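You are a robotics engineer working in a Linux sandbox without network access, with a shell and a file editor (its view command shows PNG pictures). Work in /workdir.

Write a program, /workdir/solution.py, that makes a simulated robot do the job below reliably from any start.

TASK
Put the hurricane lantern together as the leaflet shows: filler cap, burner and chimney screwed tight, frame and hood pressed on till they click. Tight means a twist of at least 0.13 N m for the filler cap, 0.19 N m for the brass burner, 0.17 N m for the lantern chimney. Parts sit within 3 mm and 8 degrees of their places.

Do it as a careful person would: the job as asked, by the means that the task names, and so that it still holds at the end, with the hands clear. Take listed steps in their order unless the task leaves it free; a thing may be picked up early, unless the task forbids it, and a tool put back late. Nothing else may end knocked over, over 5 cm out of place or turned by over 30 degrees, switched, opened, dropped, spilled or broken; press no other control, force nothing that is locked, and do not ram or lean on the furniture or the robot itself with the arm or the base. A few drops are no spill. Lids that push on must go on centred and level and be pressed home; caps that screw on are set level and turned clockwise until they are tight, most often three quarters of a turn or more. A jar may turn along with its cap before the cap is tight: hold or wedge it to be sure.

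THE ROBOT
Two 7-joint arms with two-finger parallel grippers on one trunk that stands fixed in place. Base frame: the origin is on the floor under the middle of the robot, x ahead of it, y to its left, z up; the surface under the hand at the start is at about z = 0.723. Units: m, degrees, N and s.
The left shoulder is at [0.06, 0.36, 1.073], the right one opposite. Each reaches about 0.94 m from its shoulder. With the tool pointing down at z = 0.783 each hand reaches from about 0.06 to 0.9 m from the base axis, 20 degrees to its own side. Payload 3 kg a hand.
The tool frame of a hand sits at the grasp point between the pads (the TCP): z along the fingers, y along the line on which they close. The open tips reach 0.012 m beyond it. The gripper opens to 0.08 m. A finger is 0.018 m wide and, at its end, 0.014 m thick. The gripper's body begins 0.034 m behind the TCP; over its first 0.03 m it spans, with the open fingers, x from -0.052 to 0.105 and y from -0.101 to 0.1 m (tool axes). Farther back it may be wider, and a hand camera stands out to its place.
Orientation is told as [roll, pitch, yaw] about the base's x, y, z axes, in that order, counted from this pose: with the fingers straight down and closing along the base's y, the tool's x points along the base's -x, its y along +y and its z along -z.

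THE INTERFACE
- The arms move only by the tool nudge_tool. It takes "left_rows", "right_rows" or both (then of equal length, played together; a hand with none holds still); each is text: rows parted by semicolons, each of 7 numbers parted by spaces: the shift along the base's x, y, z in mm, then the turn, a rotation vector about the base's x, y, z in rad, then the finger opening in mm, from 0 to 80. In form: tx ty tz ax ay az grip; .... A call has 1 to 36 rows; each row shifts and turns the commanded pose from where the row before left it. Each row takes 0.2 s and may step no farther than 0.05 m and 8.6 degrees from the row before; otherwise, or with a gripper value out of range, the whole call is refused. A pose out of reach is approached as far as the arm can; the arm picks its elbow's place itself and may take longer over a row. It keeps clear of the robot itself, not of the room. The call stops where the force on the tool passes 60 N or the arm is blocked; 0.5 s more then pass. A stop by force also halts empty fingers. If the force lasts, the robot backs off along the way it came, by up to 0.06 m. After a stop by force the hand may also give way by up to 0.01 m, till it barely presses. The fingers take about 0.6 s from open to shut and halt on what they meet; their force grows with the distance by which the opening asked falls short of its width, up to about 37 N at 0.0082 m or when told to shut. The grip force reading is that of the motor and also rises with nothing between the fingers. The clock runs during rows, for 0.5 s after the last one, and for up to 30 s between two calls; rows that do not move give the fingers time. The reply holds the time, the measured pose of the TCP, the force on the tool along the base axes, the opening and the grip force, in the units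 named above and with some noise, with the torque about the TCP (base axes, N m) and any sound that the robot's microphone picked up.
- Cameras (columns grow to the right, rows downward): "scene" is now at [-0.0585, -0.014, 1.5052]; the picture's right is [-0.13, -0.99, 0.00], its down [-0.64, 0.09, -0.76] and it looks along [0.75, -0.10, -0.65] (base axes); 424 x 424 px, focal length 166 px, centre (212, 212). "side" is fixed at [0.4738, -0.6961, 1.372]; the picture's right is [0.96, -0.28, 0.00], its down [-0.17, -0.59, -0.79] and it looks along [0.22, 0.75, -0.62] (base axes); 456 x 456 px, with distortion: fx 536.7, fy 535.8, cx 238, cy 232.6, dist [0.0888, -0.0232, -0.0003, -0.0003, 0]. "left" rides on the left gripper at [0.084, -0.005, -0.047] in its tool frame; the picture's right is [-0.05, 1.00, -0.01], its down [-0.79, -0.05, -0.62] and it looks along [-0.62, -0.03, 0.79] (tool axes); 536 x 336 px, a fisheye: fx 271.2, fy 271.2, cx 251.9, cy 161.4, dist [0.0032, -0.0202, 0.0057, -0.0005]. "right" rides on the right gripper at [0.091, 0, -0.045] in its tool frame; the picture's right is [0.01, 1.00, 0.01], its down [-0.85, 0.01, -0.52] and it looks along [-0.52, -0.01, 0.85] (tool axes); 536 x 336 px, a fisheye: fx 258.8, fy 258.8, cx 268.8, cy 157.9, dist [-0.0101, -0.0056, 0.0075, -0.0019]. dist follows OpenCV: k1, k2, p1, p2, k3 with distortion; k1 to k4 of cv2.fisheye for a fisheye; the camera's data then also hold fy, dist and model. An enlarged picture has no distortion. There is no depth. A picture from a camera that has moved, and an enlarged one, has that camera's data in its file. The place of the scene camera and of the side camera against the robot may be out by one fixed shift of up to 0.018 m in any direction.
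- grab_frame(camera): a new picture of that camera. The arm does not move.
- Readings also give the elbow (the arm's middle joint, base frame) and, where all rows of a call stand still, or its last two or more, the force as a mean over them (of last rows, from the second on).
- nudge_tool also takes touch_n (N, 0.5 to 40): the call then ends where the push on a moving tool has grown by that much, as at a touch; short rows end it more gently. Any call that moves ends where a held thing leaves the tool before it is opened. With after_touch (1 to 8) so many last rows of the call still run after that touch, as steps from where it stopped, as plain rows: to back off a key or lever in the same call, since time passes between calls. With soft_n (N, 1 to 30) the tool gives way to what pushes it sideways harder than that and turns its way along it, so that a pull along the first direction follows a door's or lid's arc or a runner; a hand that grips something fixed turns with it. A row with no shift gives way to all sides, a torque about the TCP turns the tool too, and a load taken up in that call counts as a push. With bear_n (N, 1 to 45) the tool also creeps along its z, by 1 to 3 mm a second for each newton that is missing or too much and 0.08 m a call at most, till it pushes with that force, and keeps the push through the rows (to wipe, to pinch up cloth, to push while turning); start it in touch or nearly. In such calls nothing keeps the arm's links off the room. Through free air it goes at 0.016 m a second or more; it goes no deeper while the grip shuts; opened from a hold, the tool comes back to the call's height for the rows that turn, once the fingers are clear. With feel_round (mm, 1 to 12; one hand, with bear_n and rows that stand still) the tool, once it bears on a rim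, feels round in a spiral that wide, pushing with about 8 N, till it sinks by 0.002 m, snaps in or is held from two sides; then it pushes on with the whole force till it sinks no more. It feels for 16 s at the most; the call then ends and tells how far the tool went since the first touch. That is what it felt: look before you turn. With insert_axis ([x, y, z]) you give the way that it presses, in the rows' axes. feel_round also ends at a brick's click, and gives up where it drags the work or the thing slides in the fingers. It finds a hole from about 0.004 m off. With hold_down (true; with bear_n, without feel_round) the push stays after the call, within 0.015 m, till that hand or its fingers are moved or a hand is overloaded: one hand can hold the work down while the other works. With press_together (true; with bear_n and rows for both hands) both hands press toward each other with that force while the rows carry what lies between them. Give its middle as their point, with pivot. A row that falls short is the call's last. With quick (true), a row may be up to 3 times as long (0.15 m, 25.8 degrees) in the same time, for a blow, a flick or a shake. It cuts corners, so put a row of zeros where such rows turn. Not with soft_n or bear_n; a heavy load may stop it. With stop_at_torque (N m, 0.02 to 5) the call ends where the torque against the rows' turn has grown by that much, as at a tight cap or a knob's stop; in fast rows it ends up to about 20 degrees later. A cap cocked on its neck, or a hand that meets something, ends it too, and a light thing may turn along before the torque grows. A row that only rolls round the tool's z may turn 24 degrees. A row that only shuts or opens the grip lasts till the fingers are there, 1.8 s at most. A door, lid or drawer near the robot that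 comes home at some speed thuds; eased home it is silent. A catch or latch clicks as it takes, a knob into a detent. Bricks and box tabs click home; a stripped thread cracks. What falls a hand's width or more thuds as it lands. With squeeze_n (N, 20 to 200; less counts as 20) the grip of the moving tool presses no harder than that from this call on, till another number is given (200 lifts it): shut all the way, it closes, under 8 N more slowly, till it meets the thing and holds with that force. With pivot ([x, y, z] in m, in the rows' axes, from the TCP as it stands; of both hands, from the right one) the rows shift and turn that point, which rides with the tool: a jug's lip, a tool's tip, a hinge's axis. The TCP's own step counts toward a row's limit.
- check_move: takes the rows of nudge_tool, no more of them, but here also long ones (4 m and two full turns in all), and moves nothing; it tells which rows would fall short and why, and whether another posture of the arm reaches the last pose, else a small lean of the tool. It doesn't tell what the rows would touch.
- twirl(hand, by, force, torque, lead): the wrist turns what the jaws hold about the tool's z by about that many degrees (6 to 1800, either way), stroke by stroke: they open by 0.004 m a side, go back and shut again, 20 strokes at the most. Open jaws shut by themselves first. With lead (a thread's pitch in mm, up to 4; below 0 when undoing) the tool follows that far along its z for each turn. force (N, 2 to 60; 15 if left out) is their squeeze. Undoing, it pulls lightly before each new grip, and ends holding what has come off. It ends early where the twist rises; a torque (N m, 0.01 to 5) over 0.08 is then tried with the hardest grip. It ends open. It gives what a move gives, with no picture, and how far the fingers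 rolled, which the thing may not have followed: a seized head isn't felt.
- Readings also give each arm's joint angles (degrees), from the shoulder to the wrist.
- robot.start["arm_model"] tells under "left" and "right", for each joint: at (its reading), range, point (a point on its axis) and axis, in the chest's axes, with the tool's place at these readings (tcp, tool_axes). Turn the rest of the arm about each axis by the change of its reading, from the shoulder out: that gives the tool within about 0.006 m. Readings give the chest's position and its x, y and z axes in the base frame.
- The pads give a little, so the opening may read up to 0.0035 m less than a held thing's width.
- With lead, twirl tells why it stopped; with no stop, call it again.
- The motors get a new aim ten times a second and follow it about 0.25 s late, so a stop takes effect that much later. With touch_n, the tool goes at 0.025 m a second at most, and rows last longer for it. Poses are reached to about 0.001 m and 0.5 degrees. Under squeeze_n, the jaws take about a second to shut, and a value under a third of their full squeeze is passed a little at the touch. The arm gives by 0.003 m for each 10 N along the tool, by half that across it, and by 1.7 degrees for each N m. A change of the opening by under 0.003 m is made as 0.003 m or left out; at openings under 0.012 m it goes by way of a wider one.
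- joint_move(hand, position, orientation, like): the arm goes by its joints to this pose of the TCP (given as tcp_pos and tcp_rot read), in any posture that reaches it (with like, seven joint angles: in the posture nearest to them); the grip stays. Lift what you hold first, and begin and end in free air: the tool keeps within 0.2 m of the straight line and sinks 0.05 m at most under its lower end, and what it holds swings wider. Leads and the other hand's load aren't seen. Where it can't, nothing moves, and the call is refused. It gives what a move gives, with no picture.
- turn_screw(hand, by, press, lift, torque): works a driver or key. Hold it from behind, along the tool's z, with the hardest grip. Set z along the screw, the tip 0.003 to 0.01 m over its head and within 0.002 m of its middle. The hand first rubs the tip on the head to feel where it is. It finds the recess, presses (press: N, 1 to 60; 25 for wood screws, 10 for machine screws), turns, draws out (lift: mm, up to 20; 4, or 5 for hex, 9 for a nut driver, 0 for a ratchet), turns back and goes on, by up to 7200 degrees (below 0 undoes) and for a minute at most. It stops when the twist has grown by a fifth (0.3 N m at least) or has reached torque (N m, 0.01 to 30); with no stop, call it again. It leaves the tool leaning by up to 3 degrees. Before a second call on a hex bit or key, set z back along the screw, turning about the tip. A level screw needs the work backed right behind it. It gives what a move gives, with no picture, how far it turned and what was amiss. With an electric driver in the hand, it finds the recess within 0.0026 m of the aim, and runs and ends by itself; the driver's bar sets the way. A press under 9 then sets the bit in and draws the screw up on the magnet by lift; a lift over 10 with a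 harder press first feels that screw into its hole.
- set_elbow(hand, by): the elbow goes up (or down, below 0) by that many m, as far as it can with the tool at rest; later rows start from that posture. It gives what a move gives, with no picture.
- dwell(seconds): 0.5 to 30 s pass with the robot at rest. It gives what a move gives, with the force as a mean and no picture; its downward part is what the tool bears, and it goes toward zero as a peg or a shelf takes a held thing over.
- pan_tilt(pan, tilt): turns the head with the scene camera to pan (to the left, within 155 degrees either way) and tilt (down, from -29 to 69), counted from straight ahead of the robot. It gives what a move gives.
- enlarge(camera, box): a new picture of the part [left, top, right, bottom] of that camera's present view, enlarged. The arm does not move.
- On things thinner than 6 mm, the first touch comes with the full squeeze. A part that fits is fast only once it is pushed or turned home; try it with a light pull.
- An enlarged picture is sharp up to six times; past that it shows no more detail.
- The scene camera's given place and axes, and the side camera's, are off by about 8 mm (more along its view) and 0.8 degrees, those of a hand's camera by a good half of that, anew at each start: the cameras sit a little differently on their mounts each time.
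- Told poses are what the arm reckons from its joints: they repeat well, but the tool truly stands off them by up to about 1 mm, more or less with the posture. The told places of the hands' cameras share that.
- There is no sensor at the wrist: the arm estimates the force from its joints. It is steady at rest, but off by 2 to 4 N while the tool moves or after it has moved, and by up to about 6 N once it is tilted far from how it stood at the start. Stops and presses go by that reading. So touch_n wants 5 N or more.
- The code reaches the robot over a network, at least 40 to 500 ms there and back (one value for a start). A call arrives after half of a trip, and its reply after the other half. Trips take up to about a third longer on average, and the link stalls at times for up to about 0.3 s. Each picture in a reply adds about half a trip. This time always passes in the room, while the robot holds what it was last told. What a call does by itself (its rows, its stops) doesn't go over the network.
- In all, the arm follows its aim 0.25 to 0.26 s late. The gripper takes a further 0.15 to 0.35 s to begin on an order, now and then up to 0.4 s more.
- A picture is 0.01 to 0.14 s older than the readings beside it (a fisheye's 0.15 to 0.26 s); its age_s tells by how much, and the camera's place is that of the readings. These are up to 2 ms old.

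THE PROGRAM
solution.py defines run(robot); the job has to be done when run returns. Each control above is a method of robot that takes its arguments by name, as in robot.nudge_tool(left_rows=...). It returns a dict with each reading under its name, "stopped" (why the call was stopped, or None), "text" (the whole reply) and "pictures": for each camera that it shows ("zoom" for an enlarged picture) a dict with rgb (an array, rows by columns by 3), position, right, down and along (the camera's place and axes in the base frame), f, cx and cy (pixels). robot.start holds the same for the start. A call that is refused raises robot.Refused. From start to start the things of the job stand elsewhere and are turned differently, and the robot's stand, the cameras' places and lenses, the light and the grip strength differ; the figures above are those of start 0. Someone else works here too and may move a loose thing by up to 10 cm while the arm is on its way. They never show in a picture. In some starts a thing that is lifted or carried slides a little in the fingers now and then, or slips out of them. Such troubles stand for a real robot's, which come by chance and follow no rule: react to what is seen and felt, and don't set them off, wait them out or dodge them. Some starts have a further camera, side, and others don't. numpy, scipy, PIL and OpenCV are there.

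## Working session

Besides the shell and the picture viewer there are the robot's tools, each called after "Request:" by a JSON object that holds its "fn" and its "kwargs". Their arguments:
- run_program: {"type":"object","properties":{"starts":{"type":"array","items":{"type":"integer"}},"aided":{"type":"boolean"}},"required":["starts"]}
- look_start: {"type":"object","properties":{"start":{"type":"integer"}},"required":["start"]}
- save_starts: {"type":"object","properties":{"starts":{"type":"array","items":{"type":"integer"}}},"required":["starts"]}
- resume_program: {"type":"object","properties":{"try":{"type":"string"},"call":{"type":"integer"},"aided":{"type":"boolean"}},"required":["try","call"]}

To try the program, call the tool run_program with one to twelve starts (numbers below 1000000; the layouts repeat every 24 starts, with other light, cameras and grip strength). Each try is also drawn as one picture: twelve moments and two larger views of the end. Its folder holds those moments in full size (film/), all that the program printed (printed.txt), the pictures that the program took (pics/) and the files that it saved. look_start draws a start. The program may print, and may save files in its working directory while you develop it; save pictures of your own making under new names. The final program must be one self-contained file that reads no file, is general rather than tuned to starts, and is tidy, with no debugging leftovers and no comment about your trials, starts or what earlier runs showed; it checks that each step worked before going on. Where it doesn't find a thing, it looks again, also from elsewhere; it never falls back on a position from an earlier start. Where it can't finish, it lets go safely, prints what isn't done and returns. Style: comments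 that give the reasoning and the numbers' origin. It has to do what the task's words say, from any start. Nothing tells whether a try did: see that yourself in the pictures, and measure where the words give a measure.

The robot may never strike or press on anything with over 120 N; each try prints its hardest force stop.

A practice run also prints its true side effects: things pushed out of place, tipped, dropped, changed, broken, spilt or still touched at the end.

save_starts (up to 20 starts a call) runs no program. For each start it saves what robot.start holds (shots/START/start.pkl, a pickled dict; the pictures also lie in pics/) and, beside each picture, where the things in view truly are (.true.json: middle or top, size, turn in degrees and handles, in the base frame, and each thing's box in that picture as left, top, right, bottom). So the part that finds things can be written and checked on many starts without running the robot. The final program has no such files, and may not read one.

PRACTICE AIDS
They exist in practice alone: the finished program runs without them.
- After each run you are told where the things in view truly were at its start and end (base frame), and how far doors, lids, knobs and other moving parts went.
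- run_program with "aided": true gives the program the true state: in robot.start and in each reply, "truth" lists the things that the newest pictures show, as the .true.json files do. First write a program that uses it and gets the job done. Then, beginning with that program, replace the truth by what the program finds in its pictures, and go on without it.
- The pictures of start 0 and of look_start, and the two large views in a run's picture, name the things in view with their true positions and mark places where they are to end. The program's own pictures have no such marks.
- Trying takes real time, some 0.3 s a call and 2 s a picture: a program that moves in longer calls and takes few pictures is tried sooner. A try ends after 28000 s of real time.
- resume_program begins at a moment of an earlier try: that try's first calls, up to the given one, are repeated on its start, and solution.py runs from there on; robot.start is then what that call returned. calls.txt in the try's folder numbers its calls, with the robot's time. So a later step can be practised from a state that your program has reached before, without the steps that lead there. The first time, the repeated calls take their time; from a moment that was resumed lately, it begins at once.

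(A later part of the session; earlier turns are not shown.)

```bash
cd /workdir && cat src/g_handling.py src/h_job.py
```

```text
# --------------------------------------------------------------------------------------
# Handling: choosing a grasp, picking a part up and lowering it into its seat.
# --------------------------------------------------------------------------------------

TOUCH = 6  # N, just over what the force reading wanders by on the move
# Where to try again if a part stops on a rim. The seats leave 0.5 to 1.4 mm of play.
HOPS = [0 * X] + [radius * about(Z, turn) @ X for radius, turns in (
    (0.9, (0, 180, 60, 240, 120, 300)), (1.7, (0, 180, 35, 215, 145, 325, 90, 270))) for turn in turns]


def awkwardness(arm, tools):
    """Other things being equal, the fingers point down and the camera is on the far side."""
    return [angle_between(tool.axis, -Z) / 60 + (wrap(heading(tool.R[:, 1]) - 90 - arm.bearing(tool.p)) / 130) ** 2
            for tool in tools]


class Fitter(Bench):
    def __init__(self, robot):
        super().__init__(robot)
        self.spot = None  # where the lantern is to be built
        self.origin = None  # where the part in the hand was taken from
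        self.stray = 0 * X  # how far off the lantern's axis the next part's mate has come to rest

    # ---- planning

    def grasp_costs(self, arm, part, pose):
        """The tool poses of all grasps of a part that stands so, and their costs by azimuth and lean."""
        tools = [pose @ part.grasp(*way) for way in itertools.product(part.azimuths, part.leans)]
        costs = self.relief(part).costs(arm, tools, part.opening) + awkwardness(arm, tools)
        return tools, costs.reshape(len(part.azimuths), -1)

    def plan(self, part, goal, arms):
        """The arm and the grasp that suit both where a part is and where it is to go, and the goal
        turned about its axis as suits them. Only for the tank does that turn matter."""
        turns = wrap(part.azimuths - part.azimuths[:, None])
        costs = np.array([self.grasp_costs(arm, part, part.pose)[1][:, None] + self.grasp_costs(arm, part, goal)[1]
                          + abs(turns[..., None]) / 25 * (part is self.lantern) + 0.3 * (arm is not self.arm)
                          for arm in arms])
        if not costs.min() < 100:
            raise Trouble("no hand can get at it")
        k, take, leave, lean = np.unravel_index(costs.argmin(), costs.shape)
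        return arms[k], part.grasp(part.azimuths[take], part.leans[lean]), goal @ Pose(R=about(Z, turns[take, leave]))

    def seat(self, part, height):
        """Over the part's seat, with its foot at this height over the tank's."""
        return self.lantern.pose @ Pose([*part.seat.p[:2], height])

    def choose_spot(self):
        """Where to build: on the felt, near enough for one hand to work on it from straight above and for
        the other to reach it, and where the growing lantern bars the way to no part."""
        radius = self.lantern.shape.radius
        half = self.board.shape.cloud.max(0) - radius - 6
        spots = self.board.pose(grid(np.arange(-half[0], half[0], 6), np.arange(-half[1], half[1], 6), [0]))

        def gaps(points):
            return cKDTree(points[:, :2]).query(spots[:, :2], distance_upper_bound=120)[0] - radius

        # With the fingers straight down, a hand reaches 790 mm from its shoulder.
        near, far = np.sort([arm.distance(spots) for arm in self.arms], 0)
        costs = (np.maximum(near - 720, 0) / 25) ** 2 + (np.maximum(far - 760, 0) / 60) ** 2
        costs += 30 * ramp(gaps(np.vstack([thing.cloud for thing in self.standing(self.lantern)])), 30, 0) ** 4
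        top = self.lantern.shape.height
        for part in self.loose:
            options = []
            for arm in self.arms if part.pose else ():
                tools, own = self.grasp_costs(arm, part, part.pose)
                best = own.argsort(None)[:25]
                tools = [tools[k] for k in best]
                for cost, points in zip(own.flat[best], arm.bulk(tools, arm.solve(tools)[0], hand_points(part.opening))):
                    if cost < 10:
                        options.append(cost + 10 * ramp(gaps(points[points[:, 2] < spots[0, 2] + top + 8]), 20, -20) ** 2)
            costs += np.min(options, 0) if options else 0
            top = max(top, part.seat.p[2] + part.shape.height)
        spot = spots[costs.argmin()]
        # The filler neck faces the robot, and the frame will stand across the way that the hands come.
        return Pose(spot, about(Z, np.mean([arm.bearing(spot) for arm in self.arms]) - 90))

    # ---- picking up

    def pick(self, part, grasp):
        arm = self.arm
        arm.opening = part.opening
        tool = part.pose @ grasp
        self.travel(tool.moved((part.cloud[:, 2].max() + TIP + 10 - tool.p[2]) * Z))
        # A last look: someone may have moved the part, and the arm's error differs with its posture.
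        view = arm.look(part.middle, part.shape.extent + 12).past(*self.standing(part))
        found = fit(part.shape, [view], part.pose, shift=0.6, tilt=0.3)
        if found.support < (0.3 if part.propped else 0.5) * part.clarity or found.pose.gap(part.pose)[0] > 3:
            raise Trouble("it has been moved")
        part.pose, tool = found.pose, found.pose @ grasp
        arm.move(tool.moved((arm.aim.p[2] - tool.p[2]) * Z))
        if part.name == "plate":  # only 2 mm of its rims stand over its stand's peg, so feel for that
            tool = tool.moved(-4 * Z)
        if arm.move(tool, step=4, touch_n=TOUCH):
            if arm.pose.p[2] > tool.p[2] + 7:
                raise Trouble("the fingers met something on the way down to it")
            arm.shift(0.4 * Z)
        arm.move(jaws=0, squeeze_n=part.squeeze)
        self.load, self.hold, self.origin = part, arm.pose.inverse() @ part.pose, part.pose
        self.hold.p[1] = grasp.inverse().p[1]  # the fingers centre it
        part.handled = True
        self.check_grip()
        arm.shift((8 if part is self.lantern else 20) * Z)
        self.check_hold()

    def check_grip(self):
        """The pads give, so the opening may read up to 3.5 mm under the part's width."""
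        if not max(1, self.load.width - 3.5) < self.arm.width < self.load.width + 3:
            raise Trouble("it is not in the fingers as it should be")

    def check_hold(self):
        """Measures how the part sits in the fingers: much as it was taken, unless it has slid."""
        self.check_grip()
        arm, shape = self.arm, self.load.shape
        guess = arm.pose @ self.hold
        views = [arm.look(guess(shape.middle), shape.extent + 12)]
        firm = fit(shape, views, guess, shift=0.5, tilt=1.5)
        slid = fit(shape, views, guess, blurs=(6, *WIDE), shift=4, tilt=10)
        self.hold = arm.pose.inverse() @ (slid if slid.support > 1.15 * firm.support else firm).pose

    @property
    def carried(self):
        return Thing(self.load.shape, self.arm.pose @ self.hold)

    # ---- putting down

    def release(self):
        self.load.pose = self.carried.pose
        self.arm.ease(jaws=max(self.load.opening, self.arm.width + 8))
        self.load = None
        self.arm.shift(25 * Z, step=8)

    def set_down(self, pose):
        self.travel(pose.moved(8 * Z) @ self.hold.inverse())
        self.arm.shift(-11 * Z, step=2, touch_n=TOUCH + 2)
        self.release()

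    def insert(self, part, R):
        """Lowers the part in the hand, turned so, till it is in its seat or can fall there."""
        arm = self.arm

        def tool(height):
            return Pose(self.seat(part, height)(self.stray), R) @ self.hold.inverse()

        def lower(hop):
            self.check_hold()
            view = arm.look(self.seat(part, part.seat.p[2]).p, 80).past(self.carried)
            if len(Match(view, self.lantern.shape, self.lantern.pose, 1.0, 0).points) > 40:  # a level hand sees past it
                self.follow_lantern([view], shift=0.7)
            arm.move(tool(part.entry + 3).moved(hop))
            way = part.entry + 3 - part.lowered + (0 if part.off_axis else 2.5)
            arm.shift(-way * Z, step=2, touch_n=TOUCH)
            return self.carried.pose.p[2] - self.seat(part, part.lowered).p[2]

        self.travel(tool(part.entry + 12))
        tried = []
        for hop in HOPS:
            tried.append(lower(hop))
            if tried[-1] < min(2.2, (part.entry - part.lowered) / 2):
                break
            arm.move(tool(part.entry + 4).moved(hop))
        else:
            if not (part.twist or part.off_axis):  # these may yet drop in as they are turned or let go
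                raise Trouble("it does not go in")
            lower(HOPS[np.argmax(np.array(tried) < min(tried) + 1)])
        self.release()

    def move_tank(self):
        """Brings the tank to the spot to build on. From far off, a hand can only draw it nearer, and
        needs a second go to turn it."""
        self.spot = self.spot or self.choose_spot()
        tank, spot = self.lantern, self.spot
        for _ in range(4):
            distance, angle = tank.pose.gap(spot)
            if distance < 12 and angle < 18:
                return
            self.take_over(self.plan(tank, spot, self.arms)[0])
            _, grasp, goal = self.plan(tank, spot, [self.arm])
            self.pick(tank, grasp)
            self.set_down(goal)
            tank.pose = goal
            self.measure_lantern()
        raise Trouble("it does not stay where it is put")

    def take_over(self, arm, newest=None):
        """Each arm errs in its own way, so it measures the lantern for itself."""
        self.use(arm)
        if self.measured_by is not arm:
            self.measure_lantern(newest)

    def put_on(self, part):
        if not part.pose:
            raise Trouble("it is nowhere to be seen")
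        if part.propped and part.low_grip:  # the fingers then stop over its mate, and it falls the rest of the way
            part.grip, part.lowered = part.low_grip, part.entry + 4 - part.low_grip
        # Held by one side, a part is let go with a finger close to what it goes over: no fault of the grasp.
        height = part.entry if part.off_axis else part.lowered
        self.take_over(self.plan(part, self.seat(part, height), self.arms)[0])
        self.locate(part)
        _, grasp, goal = self.plan(part, self.seat(part, height), [self.arm])
        self.pick(part, grasp)
        self.insert(part, goal.R)

    def let_go(self):
        """Puts back what is in the hand, and draws the hand up."""
        arm = self.arm
        if self.load and arm.width > 1:
            arm.shift(10 * Z)
            self.set_down(self.origin)
        self.load = None
        arm.ease(jaws=arm.width + 8)
        arm.shift(30 * Z)
# --------------------------------------------------------------------------------------
# The job: each part in the leaflet's order is put on, made fast and checked.
# --------------------------------------------------------------------------------------

STROKE = 106  # degrees that the fingers can turn round the burner without meeting the filler cap
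PITCH = 2.0
ATTEMPTS = 6


class Job(Fitter):
    def upright_tool(self, part, height, turn=0.0):
        """Fingertips at this height on the part's axis, closing along the line of the sockets."""
        yaw, bearing = heading(self.lantern.pose.R[:, 1]), self.arm.bearing(self.lantern.pose.p)
        return Pose(self.seat(part, height + TIP).p, tool_axes(bearing + wrap(2 * (yaw - bearing)) / 2 + turn))

    def screw(self, part):
        """Turns the part clockwise, stroke by stroke, till it bears more than the twist asked for.
        The hand bears down meanwhile, so that the felt holds the tank. That slips at 0.015 to 0.02 N m
        for each newton, which also spares the thread; but from 23 N on the pads may slide down."""
        self.take_over(self.nearer_arm(self.lantern.middle), part)
        arm, push, margin, gave = self.arm, 19, 0.11, False
        lowest = self.upright_tool(part, part.seat.p[2] + 2.5).p[2]
        for stroke in range(50):  # the longest thread takes 13 full ones
            foot = max(part.seat.p[2], part.lowered - stroke * PITCH * STROKE / 360)
            start = self.upright_tool(part, foot + part.turn_grip, STROKE / 2)
            arm.opening = part.turn_width + 10
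            if gave or not stroke:
                self.travel(start.moved(25 * Z))
            arm.move(start @ Pose(R=about(Z, arm.rolled(start))), start, turn=22, jaws=0, squeeze_n=200)
            if abs(arm.width + 0.7 - part.turn_width) > 2.8:
                raise Trouble("it is not on its neck")
            unloaded, untwisted, borne = arm.force, arm.twist, 0
            while borne < 3:  # in a short, slow roll the torque reading seldom wanders by over 0.1 N m
                arm.press(push, unloaded)
                if not arm.roll(8, 1.6, stop_at_torque=part.twist + margin):
                    break
                borne += 1
            tight, grown = borne == 3, max(arm.twist - untwisted, 0)
            if not (borne or gave or grown > 0.1):  # in a whole stroke it wanders more, so this stop proves nothing
                arm.roll(STROKE - arm.rolled(start), 9, stop_at_torque=0.21 - grown / 2)
            rubbed = arm.pose.p[2] < lowest  # fingertips that have slid onto the lantern feign a tight thread
            arm.ease(jaws=part.turn_width + 10)
            swung = self.follow_swing(Thing(part.shape, self.seat(part, foot))) > 3
            gave = rubbed or swung
            if tight or gave:
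                arm.shift(25 * Z, step=8)
            if tight and not rubbed:
                return
            if rubbed:
                push = max(push - 4, 11)
            elif swung:
                push, margin = min(push + 3, 34), max(margin - 0.02, 0.04)
            if gave:
                self.measure_lantern(part)
        raise Trouble("it does not get tight")

    def follow_swing(self, turned):
        """Finds how far the lantern has gone round, clockwise, with a part that was turned on it."""
        view = self.arm.look(self.lantern.middle, 90).past(turned)
        before = self.lantern.pose
        swung = [before.turned(about(Z, -turn), turned.pose.p) for turn in range(-9, STROKE + 9, 3)]
        self.lantern.pose = likeliest(self.lantern.shape, [view], swung)
        self.follow_lantern([view], shift=(3, 3, FIXED))
        return wrap(heading(before.R[:, 0]) - heading(self.lantern.pose.R[:, 0]))

    def press_home(self, part):
        """Presses on the part's top with the fingertips, ever harder, till it has clicked."""
        self.take_over(self.nearer_arm(self.lantern.middle), part)
        arm = self.arm
        arm.opening = 20 if part.name == "frame" else 0  # on both sides of the collar, or on the knob
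        start = self.upright_tool(part, part.lowered + part.shape.height + 5)
        self.travel(start.moved(10 * Z))
        arm.move(start)
        unloaded = arm.force
        if not arm.shift(-15 * Z, step=2, touch_n=TOUCH):
            raise Trouble("it is not on its seat")
        for push in range(12, 53, 8):  # a push fit takes 42 N at the most
            if not self.link.clicks:
                arm.press(push, unloaded, rounds=2)
        arm.move(arm.pose, start.moved(15 * Z))
        if not self.link.clicks:
            raise Trouble("it does not click")

    def coax(self, part):
        """The plate and the guard fall the last of their way, out of the fingers' reach, and may catch
        on one side. That side is pushed: the plate's down, the guard's inward, off the plate's rim."""
        self.take_over(self.nearer_arm(self.lantern.middle), part)
        arm, inward = self.arm, unit(part.pose.axis * [1, 1, 0])
        edge = part.pose(2 * part.shape.middle) - part.shape.radius * swing(Z, part.pose.axis) @ inward
        if part.name == "guard":  # it drops in after 3 mm, and would meet the globe after 8
            first, last = edge - 13 * inward - 6 * Z, edge - 3.8 * inward - 6 * Z
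        else:
            first, last = edge + 3 * inward + 5 * Z, np.r_[(edge + 3 * inward)[:2], self.seat(part, 0).p[2]]
            last[2] += part.seat.p[2] + part.shape.height
        tools = [Pose(first - TIP * R[:, 2], R) for turn in (0, 180) for lean in (0, 8)
                 for R in [tool_axes(heading(inward) + turn, lean)]]
        arm.opening = 0
        self.travel(tools[np.argmin(self.relief(part).costs(arm, tools, 0) + awkwardness(arm, tools))])
        arm.shift(last - first, step=1, touch_n=TOUCH)
        arm.shift(first - last, step=2)

    def inspect(self, part, leeway=2.0):
        """Looks for the part on the lantern, from two sides. Tells whether it is "home" (or no more than
        leeway over it), "askew" or "missing"."""
        views = [view.past(self.lantern) for view in self.measure_lantern(part)]
        home = self.lantern.pose @ part.seat
        found = max((fit(part.shape, views, home.moved(high * Z), tilt=3) for high in (0, 5, 12)),
                    key=lambda found: found.support)
        if found.support < 0.55 * part.clarity:
            return "missing"
        part.pose = found.pose
        *aside, high = found.pose(2 * part.shape.middle) - home(2 * part.shape.middle)  # its top shows best
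        return "home" if high < leeway and np.hypot(*aside) < 2.7 and found.pose.tilt < 5 else "askew"

    def add(self, part):
        """Puts a part on, unless an earlier attempt has done so, makes it fast and checks that it is home."""
        to_go = part.lowered - part.seat.p[2] if part.twist or part.clicks else 0
        state = self.inspect(part, 2.0 + to_go) if part.handled else "missing"
        if state == "missing" or (state == "askew" and not part.off_axis):
            self.link.clicks = 0
            self.put_on(part)
        if part.twist:
            self.screw(part)
        if part.clicks and not self.link.clicks:
            self.press_home(part)
        state = self.inspect(part)
        for _ in range(4):
            if state == "askew" and part.off_axis:
                self.coax(part)
                state = self.inspect(part)
        if state != "home":
            raise Trouble(f"it is {state}")
        self.adopt(part)

    def adopt(self, part):
        """From now on the part counts as part of the lantern."""
        lantern = self.lantern
        lantern.shape = lantern.shape.joined(part.shape, part.seat, firmly=part.twist or part.clicks)
        self.loose.remove(part)
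        self.stray = lantern.pose.local(part.middle) * [1, 1, 0] * (part.name in ("cone", "plate", "globe"))
        if part.name == "cap":  # it leaves no room for a finger on its side of the neck
            lantern.azimuths = lantern.azimuths[abs(wrap(2 * lantern.azimuths)) > 60]
        if part.name == "burner":  # it covers the neck, so the tank is now carried by its tube
            lantern.grip, lantern.width = part.seat.p[2] + part.grip, part.width

    def persist(self, name, step):
        """Tries a step till it works. After a mishap: let go, and look the table over afresh."""
        for attempt in range(ATTEMPTS):
            try:
                if attempt:
                    self.let_go()
                if not self.board:
                    self.set_up(SURVEYS[attempt % 2])
                elif attempt:
                    self.survey(SURVEYS[(attempt - 1) % 2])
                return step()
            except Trouble as trouble:
                print(f"{name}: {trouble}")
        raise Trouble(name)

    def assemble(self):
        self.persist("tank", self.move_tank)
        for part in list(self.loose):
            self.persist(part.name, lambda: self.add(part))
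            if part.name in ("cap", "burner"):  # the tank may have swung round with these
                self.persist("tank", self.move_tank)


def run(robot):
    job = Job(robot)
    try:
        job.assemble()
        print("The lantern is together.")
    except Trouble:
        print("Not put on:", ", ".join(part.name for part in job.loose) or "any part")
    for _ in range(3):
        try:
            job.let_go()
            return job.park(job.arm)
        except Trouble as trouble:
            print(f"drawing the hands back: {trouble}")
```

```bash
cd /workdir && cat dev/dbg.py dev/opt.py dev/ed.py dev/lg.sh dev/sum.sh dev/brief.sh dev/res.sh dev/lib.py dev/tot.py dev/ov.py; ls runs | tail -25
```

```text
import pickle, time, sys, traceback, io, base64, zlib
np.set_printoptions(precision=2,suppress=True,linewidth=200)
NAMES={'tank':'lantern tank','cap':'filler cap','burner':'brass burner','wick':'wick holder','cone':'burner cone','plate':'globe plate','globe':'glass globe','guard':'wire guard','frame':'lantern frame','chimney':'lantern chimney','hood':'lantern hood'}
TRUTH={}; SPENT={}; LOG=open('log.txt','w'); NCALL=[0]; JOB=[None]; T0=time.time(); RESUME=None; STOP_AFTER=None
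def log(*a): print(*a,file=LOG,flush=True)
def tstr(*ns): return ' | '.join(f"T:{n} {[round(v*1000) for v in t['centre']]} y{t['yaw']:.0f} t{t['tilt']} z{[round(v*1000) for v in t['foot_top_z']]}" for n in ns for t in [TRUTH.get(NAMES[n])] if t)
def who(k=2):
    o=[]; f=sys._getframe(k)
    while f:
        n=f.f_code.co_name
        if n[0] not in '_<' and n not in('call','play','move','shift','fit_lantern','follow_lantern'): o.append(n)
        f=f.f_back
    return o
_call=Link.call
def _dcall(self,name,**k):
    if not TRUTH: TRUTH.update({t['name']:t for t in self.robot.start.get('truth',[])})
    NCALL[0]+=1
    t0=time.time(); r=_call(self,name,**k); t0=time.time()-t0; SPENT[name]=SPENT.get(name,0)+t0
    TRUTH.update({t['name']:t for t in r.get('truth',[])})
    if name not in('enlarge','grab_frame'):
        extra=[l for l in r['text'].split('\n') if not re.match(r'(t:|stops so far|hardest press|left_|right_|chest|head pan|left joints|right joints)',l)]
        hs=[k['hand']] if 'hand' in k else [h for h in('left','right') if h+'_rows' in k]
        o={a:b for a,b in k.items() if not a.endswith('rows') and a!='hand'}
        s=' '.join(f"{h[0]} {np.array(r[h+'_tcp_pos'])*1000} {np.array(r[h+'_tcp_rot'])} F{np.array(r[h+'_wrist_force'])} Mz{r[h+'_wrist_torque'][2]} w{1000*r[h+'_gripper_width']:.1f}" for h in hs if h+'_tcp_pos' in r)
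        with open('joints.pkl','ab') as f: [pickle.dump((NCALL[0],who()[0],h,r[h+'_tcp_pos'],r[h+'_tcp_rot'],r[h+'_joint angles']),f) for h in hs if h+'_tcp_pos' in r]
        log(f"  #{NCALL[0]} {who()[0]} t{r.get('t'):.0f}/{t0:.1f}",o or '',re.sub(r'\s+',' ',s),extra or '')
    elif 'heard' in r['text']: log('  heard in picture',re.findall('heard.*',r['text']))
    return r
Link.call=_dcall
_look=Arm.look; _vinit=View.__init__
def _dvinit(self,picture,*a):
    _vinit(self,picture,*a); self.picture=picture; self.n=NCALL[0]
View.__init__=_dvinit
def _dlook(self,point,radius,*a,**k):
    v=_look(self,point,radius,*a,**k)
    z=dict(v.picture); z['png']=cv2.imencode('.png',z.pop('rgb'))[1]; j=JOB[0]
    z.update(tag='/'.join(who()[:3]),part=j.loose[0].name if j.loose else '',cam=self.name,call=NCALL[0],tool=(self.pose.p,self.pose.R),width=self.width,mount=self.mount.error.copy(),
             boxes=[(b.pose.p,b.pose.R,b.low,b.high) for b in v.blockers],truth={n:TRUTH.get(m) for n,m in NAMES.items()},point=point)
    with open('shots.pkl','ab') as f: pickle.dump(z,f)
    return v
Arm.look=_dlook
_fit=fit
def _dfit(shape,views,guess,*a,**k):
    F=_fit(shape,views,guess,*a,**k); w=who(); j=JOB[0]
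    if w[0]=='find_parts': return F
    n=next((p.name for p in [j.lantern,*j.loose] if p.shape is shape),'?'); t=TRUTH.get(NAMES.get(n)); e=''
    if t: e='err%s t%d'%(np.round(np.r_[F.pose(shape.middle*(n!='tank'))[:2],F.pose(shape.cloud)[:,2].min()]-1000*np.r_[t['centre'][:2],t['foot_top_z'][0]],1),t['tilt'])
    log(' fit',w[0],n,np.round(F.pose.p,1),'d',np.round(F.pose.p-guess.p,1),'tilt %.1f'%F.pose.tilt,'' if shape.is_round else 'yaw %.1f'%heading(F.pose.R[:,0]),'sup %.2f'%F.support,e)
    with open('fits.pkl','ab') as f:
        pts=[]
        for v in views:
            P,_=shape.edges(F.pose.local(v.camera.p)/F.scale,max(1,shape.extent/20)); W=F.pose(P*F.scale); pts.append((v.n,np.float32(v.project(W[v.shows(W)]))))
        pickle.dump(dict(call=NCALL[0],who=w[0],name=n,pts=pts,sup=F.support,pose=(F.pose.p,F.pose.R),guess=(guess.p,guess.R)),f)
    return F
fit=_dfit
def trace(cls,name,show=lambda j,r,*a:''):
    f=getattr(cls,name)
    def _g(self,*a,**k):
        log('>>',name,*[p.name for p in a if hasattr(p,'name')],'(%.0fs)'%(time.time()-T0))
        try: r=f(self,*a,**k)
        except Trouble as e: log('!! TROUBLE',name,e,tstr(*[p.name for p in a if isinstance(p,Part)])); raise
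        s=show(self,r,*a)
        if s: log('<<',name,s)
        return r
    setattr(cls,name,_g)
def _perr(p):
    t=TRUTH.get(NAMES[p.name])
    return '%s %s'%(p.name,'none' if not p.pose else '?' if not t else '%.0f t%.0f/%d'%(np.linalg.norm(p.middle-1000*np.array(t['centre'])),p.pose.tilt,t['tilt']))
trace(Job,'find_parts',lambda j,r,*a:' | '.join(map(_perr,j.loose)))
trace(Job,'calibrate',lambda j,r,arm:'%s %.4f'%(arm.mount.error,r))
trace(Job,'choose_spot',lambda j,r:str(r.p))
trace(Job,'plan',lambda j,r,p,*a:'%s lean %.0f'%(r[0].name,angle_between(r[1].axis,-Z)*np.sign(-r[1].R[2,0]+1e-9)))
for _n in('locate','pick','insert','screw','press_home','let_go','survey','set_down'): trace(Job,_n)
trace(Job,'inspect',lambda j,r,p,*a:'%s high %s off %s tilt %.1f %s'%(p.name,r,np.round((p.pose or Pose()).p-(j.lantern.pose@p.seat).p,1),(p.pose or Pose()).tilt,tstr('tank',p.name)))
def checkpoint(name,job):
    G=globals(); robot=job.link.robot
    class P(pickle.Pickler):
        def persistent_id(s,o):
            if o is robot: return 'robot'
            if o is job.link.readings: return 'readings'
            if isinstance(o,type) and G.get(o.__name__) is o: return o.__name__
        def reducer_override(s,o): return (Shape,(o.bodies,o.is_round,o.riders)) if isinstance(o,Shape) else NotImplemented
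    with open(f'ck_{name}.pkl','wb') as f: P(f).dump((NCALL[0],TRUTH,job))
    log('CHECKPOINT',name,'call',NCALL[0])
def restore(robot):
    class U(pickle.Unpickler):
        def persistent_load(s,i): return robot if i=='robot' else robot.start if i=='readings' else globals()[i]
    NCALL[0],t,state=U(io.BytesIO(zlib.decompress(base64.b85decode(RESUME)))).load(); TRUTH.update(t); return state
class Halt(Exception): pass
_persist=Job.persist
def _dpersist(self,name,step):
    self.link.call('dwell',seconds=.5); checkpoint(name+(str(len(self.loose)) if name=='tank' and self.loose else ''),self); _persist(self,name,step)
    if name==STOP_AFTER: raise Halt
Job.persist=_dpersist
_run=run; _jinit=Job.__init__
def _djinit(self,robot):
    JOB[0]=self
    if RESUME:
        self.__dict__.update(restore(robot).__dict__)
        fresh={p.name:p for p in make_parts(self.lantern.shape.radius/SHAPES['tank'].radius if len(self.loose)>2 else self.loose[0].shape.radius/SHAPES[self.loose[0].name].radius if self.loose else 1)}
        for p in [self.lantern,*self.loose]:
            for k,v in fresh[p.name].__dict__.items():
                if k not in p.__dict__ or (p is not self.lantern and k not in('pose','handled','mistaken')): setattr(p,k,v)
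        if self.board and len(self.loose)<8: Job.move_tank=lambda s:None
    else: _jinit(self,robot)
Job.__init__=_djinit
def run(robot):
    try: _run(robot)
    except Halt: pass
    except Exception: log(traceback.format_exc()); print(traceback.format_exc()[-600:])
    log('END %.0fs'%(time.time()-T0),{k:round(v) for k,v in SPENT.items()}); print('calls',NCALL[0],'%.0fs'%(time.time()-T0))
ATTEMPTS=3
def sub(f,a,b):
    import glob
    f=glob.glob(f'/workdir/src/{f}_*.py')[0] if len(f)==1 else f
    s=open(f).read(); assert s.count(a)==1,(f,a,s.count(a)); open(f,'w').write(s.replace(a,b))
def between(f,a,b,new):
    import glob
    f=glob.glob(f'/workdir/src/{f}_*.py')[0] if len(f)==1 else f
    s=open(f).read(); assert s.count(a)==1,(f,a,s.count(a)); i=s.index(a); j=s.index(b,i+1) if b else len(s); open(f,'w').write(s[:i]+new+s[j:])
#!/bin/bash
cd /workdir; d=$(ls -d runs/$1* | head -1)
sed -e "s/; the commanded pose now lies on the row's line, as far along as the tool got//; s/the force on the tool changed by as much as was asked/TOUCH/; s/the torque grew by the amount asked; the commanded pose is now the measured one/TORQUE/; s/  */ /g; s/'//g; s/\[ /[/g; s/ \]/]/g; s/stopped in //; s/ (left hand)//; s/ (right hand)//; s/{touch_n: .} //; s/{squeeze_n: 200} //; s/{stop_at_torque: [0-9.]*} //" $d/log.txt
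#!/bin/bash
# short account of a run
/workdir/dev/lg.sh $1 | python3 -c "
import sys,re
o='';hops=0;st=''
for l in sys.stdin:
    l=l.strip()
    if l.startswith('CHECK'): print(o); o=l[11:].replace('call ','#')+':'
    elif l.startswith('<< plan'): pl=l[8]+l.split()[-1]
    elif l.startswith('>> pick'): o+=' '+pl
    elif l.startswith('fit lower'): o+='v'
    elif re.match(r'#\d+ roll',l): o+='T' if 'TORQUE' in l else '.'
    elif l.startswith('<< inspect'): o+=' '+re.search(r'high (.*tilt \S+)',l)[1]
    elif l.startswith('<< find_parts'): o+=' found['+' '.join(x for x in l[14:].split(' | ') if not re.match(r'\w+ [0-4] ',x))+']'
    elif l.startswith('!!'): o+=' !!'+l[11:]
    elif l.startswith('>> survey'): o+=' SURVEY'
    elif l.startswith('END'): o+=' '+l
    m=re.match(r'(#\d+ \w+).* w[\d.]+ (\[.*)',l)
    if m and not re.fullmatch(r'\[\"?row \d+: (TOUCH|TORQUE)\"?\]',m[2]): o+=' '+m[1]+m[2][:150]
print(o)"
#!/bin/bash
for d in /workdir/runs/$1*; do b=$(basename $d); echo "== $b $(/workdir/dev/sum.sh $b | sed -e 's/ off \[[^]]*\] tilt [0-2]\.[0-9]//g; s/ home//; s/#[0-9]* press[_home]*\[heard: snap[^]]*\]/snap/; s/END.*//; s/ found\[\]//g' | grep -v "^\w* #[0-9]*: [lr]-\?[0-9]*v\?\( snap\)\?\([.T]*TT\)\? *$" | grep . | cut -c1-${2:-420})"; done
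#!/bin/bash
# res.sh RUN NAME : append checkpoint to solution.py
cd /workdir; d=$(ls -d runs/$1* | head -1)
python3 -c "
import base64,zlib
print('RESUME=%r'%base64.b85encode(zlib.compress(open('$d/ck_$2.pkl','rb').read())))" >> solution.py
echo $d; grep "CHECKPOINT $2 " $d/log.txt; wc -c solution.py
import glob,sys,pickle,time
sys.path.insert(0,'/workdir/dev')
for _f in sorted(glob.glob('/workdir/src/[a-y]_*.py')): exec(compile(open(_f).read(),_f,'exec'))
from mont import mont
np.set_printoptions(precision=2,suppress=True,linewidth=170)
def overlay(view,shape,pose,col=(255,0,0),im=None,k=1,sp=None):
    if im is None: im=cv2.resize((255*(view.rgb/255)**.75).astype('uint8'),None,fx=k,fy=k,interpolation=cv2.INTER_CUBIC)
    P,_=shape.edges(pose.local(view.camera.p),sp or max(.8,shape.extent/25)); W=pose(P); W=W[view.shows(W)]
    for u,v in (view.project(W)+.5)*k-.5: cv2.circle(im,(int(round(u*8)),int(round(v*8))),6,col,-1,cv2.LINE_AA,3)
    return im
def load(run):
    out=[]
    with open(sorted(glob.glob(f'/workdir/runs/{run}*'))[0]+'/shots.pkl','rb') as f:
        while True:
            try: out.append(pickle.load(f))
            except EOFError: return out
def mkview(s,mount=None):
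    if mount is None: mount=Mount(); mount.error=s['mount'].copy()
    v=View(dict(s,rgb=cv2.imdecode(s['png'],1)),mount,[Box(Pose(p,R),a,b) for p,R,a,b in s['boxes']]); v.s=s; return v
def ckpt(run,name):
    import io,types
    d=sorted(glob.glob(f'/workdir/runs/{run}*'))[0]; n=int(d.split('start')[-1])%24
    robot=types.SimpleNamespace(start=pickle.load(open(f'/workdir/shots/{n}/start.pkl','rb')))
    class U(pickle.Unpickler):
        def persistent_load(s,i): return robot if i=='robot' else robot.start if i=='readings' else globals()[i]
    return U(open(f'{d}/ck_{name}.pkl','rb')).load()[2]
# total true turn of each thread: tot.py RUN...
from lib import *
for d in sys.argv[1:]:
    run=d.rstrip('/').split('/')[-1]; S=load(run); o=[run]
    sc=float(re.search(r'<< calibrate .*\] (\S+)',open(f'../runs/{run}/log.txt').read())[1]); o.append('%.3f'%sc)
    for part in('cap','burner','chimney'):
        A=[s['truth'] for s in S if s['part']==part and s['truth'][part]]
        k=[i for i,s in enumerate([s for s in S if s['part']==part and s['truth'][part]]) if s['tag'].startswith('lower')]
        if not k: continue
        A=A[k[-1]:]; rel=[t['tank']['yaw']-t[part]['yaw'] for t in A]; z=[1000*(t[part]['foot_top_z'][0]-t['tank']['foot_top_z'][0]) for t in A]
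        B=S[-1]['truth']; h=lambda t:1000*np.mean([*t['foot_top_z'],t['centre'][2]])
        o.append('| %s %4.0f z %.1f>%.1f mid %.1f'%(part,wrap(np.diff(rel)).sum(),z[min(1,len(z)-1)]/sc,z[-1]/sc,(h(A[-1][part])-h(A[-1]['tank']))/sc))
    print(*o)
# ov.py RUN regex(on "call who name") [size]
from lib import *
d=sorted(glob.glob(f'/workdir/runs/{sys.argv[1]}*'))[0]; S={s['call']:s for s in load(sys.argv[1])}; ims=[];lab=[]
with open(d+'/fits.pkl','rb') as f:
    while True:
        try: F=pickle.load(f)
        except EOFError: break
        tag=f"{F['call']} {F['who']} {F['name']}"
        if re.search(sys.argv[2],tag) and not any(l.startswith(tag) for l in lab):
            for n,uv in F['pts']:
                im=(255*(cv2.imdecode(S[n]['png'],1)/255)**.75).astype('uint8')
                for u,v in uv: cv2.circle(im,(int(round(u*8)),int(round(v*8))),9,(255,0,0),-1,cv2.LINE_AA,3)
                ims.append(im[::-1,::-1]); lab.append(tag+' %.2f'%F['sup'])
size=int(sys.argv[3]) if len(sys.argv)>3 else 400; print(len(ims))
mont(ims[:20],'a.png',min(len(ims),max(1,1700//size)),size=size,labels=lab)
026_start7
026_start9
027_start12
027_start13
027_start14
027_start15
027_start16
027_start17
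027_start19
027_start23
027_start3
027_start7
028_start13
029_start13
030_start13
031_start49
031_start51
031_start56
031_start58
031_start59
031_start61
031_start66
031_start68
031_start69
031_start70
```

```bash
cd /workdir && dev/brief.sh 031 700
```

```text
== 031_start49 tank8 #358:
cone #382: !!locate it is not where it was seen T:cone [624, -71, 756] y-15 t0 z[732, 779] SURVEY #389 raise_elbow[left hand out of reach, approached as far as the arm can: row 1] #411 raise_elbow[right hand out of reach, approached as far as the arm can: row 1] r0v
== 031_start51 cap #64: l0 !!pick it has been moved T:cap [540, 225, 736] y-33 t0 z[729, 743] SURVEY r0v...............T..TTT
tank8 #386:
cone #410: !!locate it is not where it was seen T:cone [602, 2, 756] y179 t10 z[728, 784] SURVEY #438 raise_elbow[right hand out of reach, approached as far as the arm can: row 1] r10v
plate #465: l0 #483 travel[row 16: the held thing left the tool; the commanded pose is now the measured one] !!insert row 16: the held thing left the tool; the commanded pose is now the measured one T:plate [885, -33, 740] y-129 t179 z[735, 744] SURVEY missing off [160. -107. -46.4] tilt 179.6 !!plan no hand can get at it T:plate [879, -37, 739] y-136 t180 z[735, 744] SURVEY #530 raise_elbow[right hand out of reach, approached as far as the arm can: row 1] missing off [159.2 -107.3 -45.8] tilt 179.5 !!plan no hand can get at it T:plate [879, -37, 739] y-136 t180 z[735, 744] 
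== 031_start56 guard #403: #404 raise_elbow[right hand out of reach, approached as far as the arm can: row 1] r10v
frame #427: #428 raise_elbow[right hand out of reach, approached as far as the arm can: row 1] r50v #444 lower[heard: snap, "row 12: TOUCH"]
hood #567: !!locate it is not where it was seen T:hood [735, 159, 736] y-68 t0 z[721, 750] SURVEY l10v snap 
== 031_start58 tank #1: found[guard 5 t0/0] r10
cap #63: #64 raise_elbow[right hand out of reach, approached as far as the arm can: row 1] r0v #84 raise_elbow[left hand out of reach, approached as far as the arm can: row 1].......................TTT
tank8 #356:
globe #427: #429 raise_elbow[right hand out of reach, approached as far as the arm can: row 1] r0v
== 031_start59 tank #1: #14 raise_elbow[right hand out of reach, approached as far as the arm can: row 1] #36 raise_elbow[right hand out of reach, approached as far as the arm can: row 1] l0
burner #180: l0vvv...T...T...T.....T....TTTT
globe #390: l0vvvvv
guard #433: #435 raise_elbow[right hand out of reach, approached as far as the arm can: row 1] r20v
frame #462: #463 raise_elbow[right hand out of reach, approached as far as the arm can: row 1] r60 snap
== 031_start61 tank9 #160:
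globe #382: #384 raise_elbow[right hand out of reach, approached as far as the arm can: row 1] r40v
guard #411: #412 raise_elbow[right hand out of reach, approached as far as the arm can: row 1] r30v
chimney #467: l0 !!pick it has been moved T:chimney [721, -49, 742] y3 t0 z[725, 759] SURVEY #487 raise_elbow[right hand out of reach, approached as far as the arm can: row 1] l10v.................TTTT
== 031_start66 cap #59: #61 raise_elbow[left hand out of reach, approached as far as the arm can: row 1] l0v...T.T..........T..TTTT
tank9 #169:
guard #433: r0v askew off [3.5 -1.1 3.3] tilt 5.6
frame #468: r50 #483 pick[row 6: the held thing left the tool; the commanded pose is now the measured one] !!pick row 6: the held thing left the tool; the commanded pose is now the measured one T:frame [661, -201, 743] y101 t71 z[695, 790] SURVEY missing off [-97.5 -278. -33.8] tilt 71.5 #512 raise_elbow[right hand out of reach, approached as far as the arm can: row 1] r50 !!press_home it does not click T:frame [704, 67, 820] y94 t2 z[761, 879] SURVEY #564 raise_elbow[right hand out of reach, approached as far as the arm can: row 1] askew r0v #598 raise_elbow[left hand out of reach, approached as far as the arm can: row 1] snap
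== 031_start68 burner #191: l0 #203 travel[row 4: the held thing left the tool; the commanded pose is now the measured one] !!insert row 4: the held thing left the tool; the commanded pose is now the measured one T:burner [545, 220, 735] y97 t129 z[709, 762] SURVEY found[burner 5 t175/129] missing off [-188.2 152.5 -9.1] tilt 175.0 !!plan no hand can get at it T:burner [545, 220, 735] y97 t129 z[709, 762] SURVEY #250 raise_elbow[right hand out of reach, approached as far as the arm can: row 1] #256 raise_elbow[right hand out of reach, approached as far as the arm can: row 1] found[burner 5 t173/129] missing off [-188.9 152.8 -9.8] tilt 172.8 !!plan no hand can get at it T:burner [545, 220, 735] y97 t129 z[
== 031_start69 cap #64: l0 !!pick it has been moved T:cap [559, -68, 726] y39 t0 z[719, 733] SURVEY r0v.....T......TT.T.T..TT..T.T...T.T.TTT
tank8 #445:
guard #544: #545 raise_elbow[right hand out of reach, approached as far as the arm can: row 1] r0v
chimney #605: l0v.T..T.T....... !!screw the lantern is not where it was seen T:chimney [701, 113, 884] y142 t2 z[867, 901] SURVEY #694 raise_elbow[right hand out of reach, approached as far as the arm can: row 1] found[chimney none].T.....T.T...T...TT.TTT home
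== 031_start70 tank #1: #35 raise_elbow[right hand out of reach, approached as far as the arm can: row 1] #46 raise_elbow[left hand out of reach, approached as far as the arm can: row 1] l0
cap #66: l0v #85 raise_elbow[left hand out of reach, approached as far as the arm can: row 1]..T......T.......TTT
burner #177: l0vvv.....T....................TTTT
cone #366: l-15 !!pick it has been moved T:cone [548, 387, 753] y-6 t0 z[730, 777] SURVEY l0 #412 travel[heard: thud, row 9: the held thing left the tool; the commanded pose is now the measured one] !!insert row 9: the held thing left the tool; the commanded pose is now the measured one T:cone [587, 320, 757] y-51 t9 z[728, 786] SURVEY missing off [-91.9 159.9 -32.7] tilt 9.2 l0v
plate #477: l0 #490 travel[row 17: the held thing left the tool; the commanded pose is now the measured one] !!insert row 17: the held thing left the tool; the commanded pose is now the measured one T:plate [683, 159, 796] y177 t0 z[792, 800] SURVEY #504 raise_elbow[right hand out of reach, approached as far as the arm can: row 1] found[plate 173 t84/0] home
globe #523: #524 raise_elbow[right hand out of reach, approached as far as the arm can: row 1] r10v
```

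```bash
cd /workdir/dev && python3 tot.py ../runs/031*; grep -c set_elbow ../runs/031*/calls.txt; nproc; free -g
```

```text
031_start49 0.970 | cap  731 z 36.1>33.0 mid 16.5 | burner 1102 z 38.1>33.0 mid 24.4 | chimney 1011 z 146.4>141.2 mid 134.0
031_start51 0.984 | cap  626 z 35.6>32.5 mid 16.3 | burner 1308 z 38.6>32.5 mid 24.4
031_start56 1.037 | cap  676 z 35.7>31.8 mid 16.1 | burner  983 z 36.6>31.8 mid 24.1 | chimney  767 z 144.6>141.7 mid 134.3
031_start58 0.975 | cap  769 z 36.9>32.8 mid 16.7 | burner 1105 z 37.9>32.8 mid 24.3 | chimney  990 z 146.6>141.5 mid 134.0
031_start59 0.975 | cap  694 z 36.9>32.8 mid 16.4 | burner  961 z 38.0>32.8 mid 24.6 | chimney  853 z 145.7>141.6 mid 134.4
031_start61 1.038 | cap  748 z 36.6>32.8 mid 16.4 | burner 1063 z 37.6>32.8 mid 24.4 | chimney  932 z 145.5>141.6 mid 133.9
031_start66 0.992 | cap  771 z 36.3>32.3 mid 16.5 | burner 1293 z 39.3>32.3 mid 24.5 | chimney  888 z 145.2>141.2 mid 134.1
031_start68 0.999 | cap  680 z 35.0>32.0 mid 16.3
031_start69 0.978 | cap  874 z 37.8>32.7 mid 16.4 | burner 1184 z 38.9>32.7 mid 24.5 | chimney  953 z 146.2>141.1 mid 134.0
031_start70 0.969 | cap  590 z 35.1>33.0 mid 16.5 | burner 1204 z 39.2>33.0 mid 24.4 | chimney  926 z 146.6>141.4 mid 134.2
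../runs/031_start49/calls.txt:2
../runs/031_start51/calls.txt:2
../runs/031_start56/calls.txt:2
../runs/031_start58/calls.txt:3
../runs/031_start59/calls.txt:4
../runs/031_start61/calls.txt:3
../runs/031_start66/calls.txt:4
../runs/031_start68/calls.txt:2
../runs/031_start69/calls.txt:2
../runs/031_start70/calls.txt:5
2
               total        used        free      shared  buff/cache   available
Mem:               3           0           2           0           1           3
Swap:              0           0           0
```

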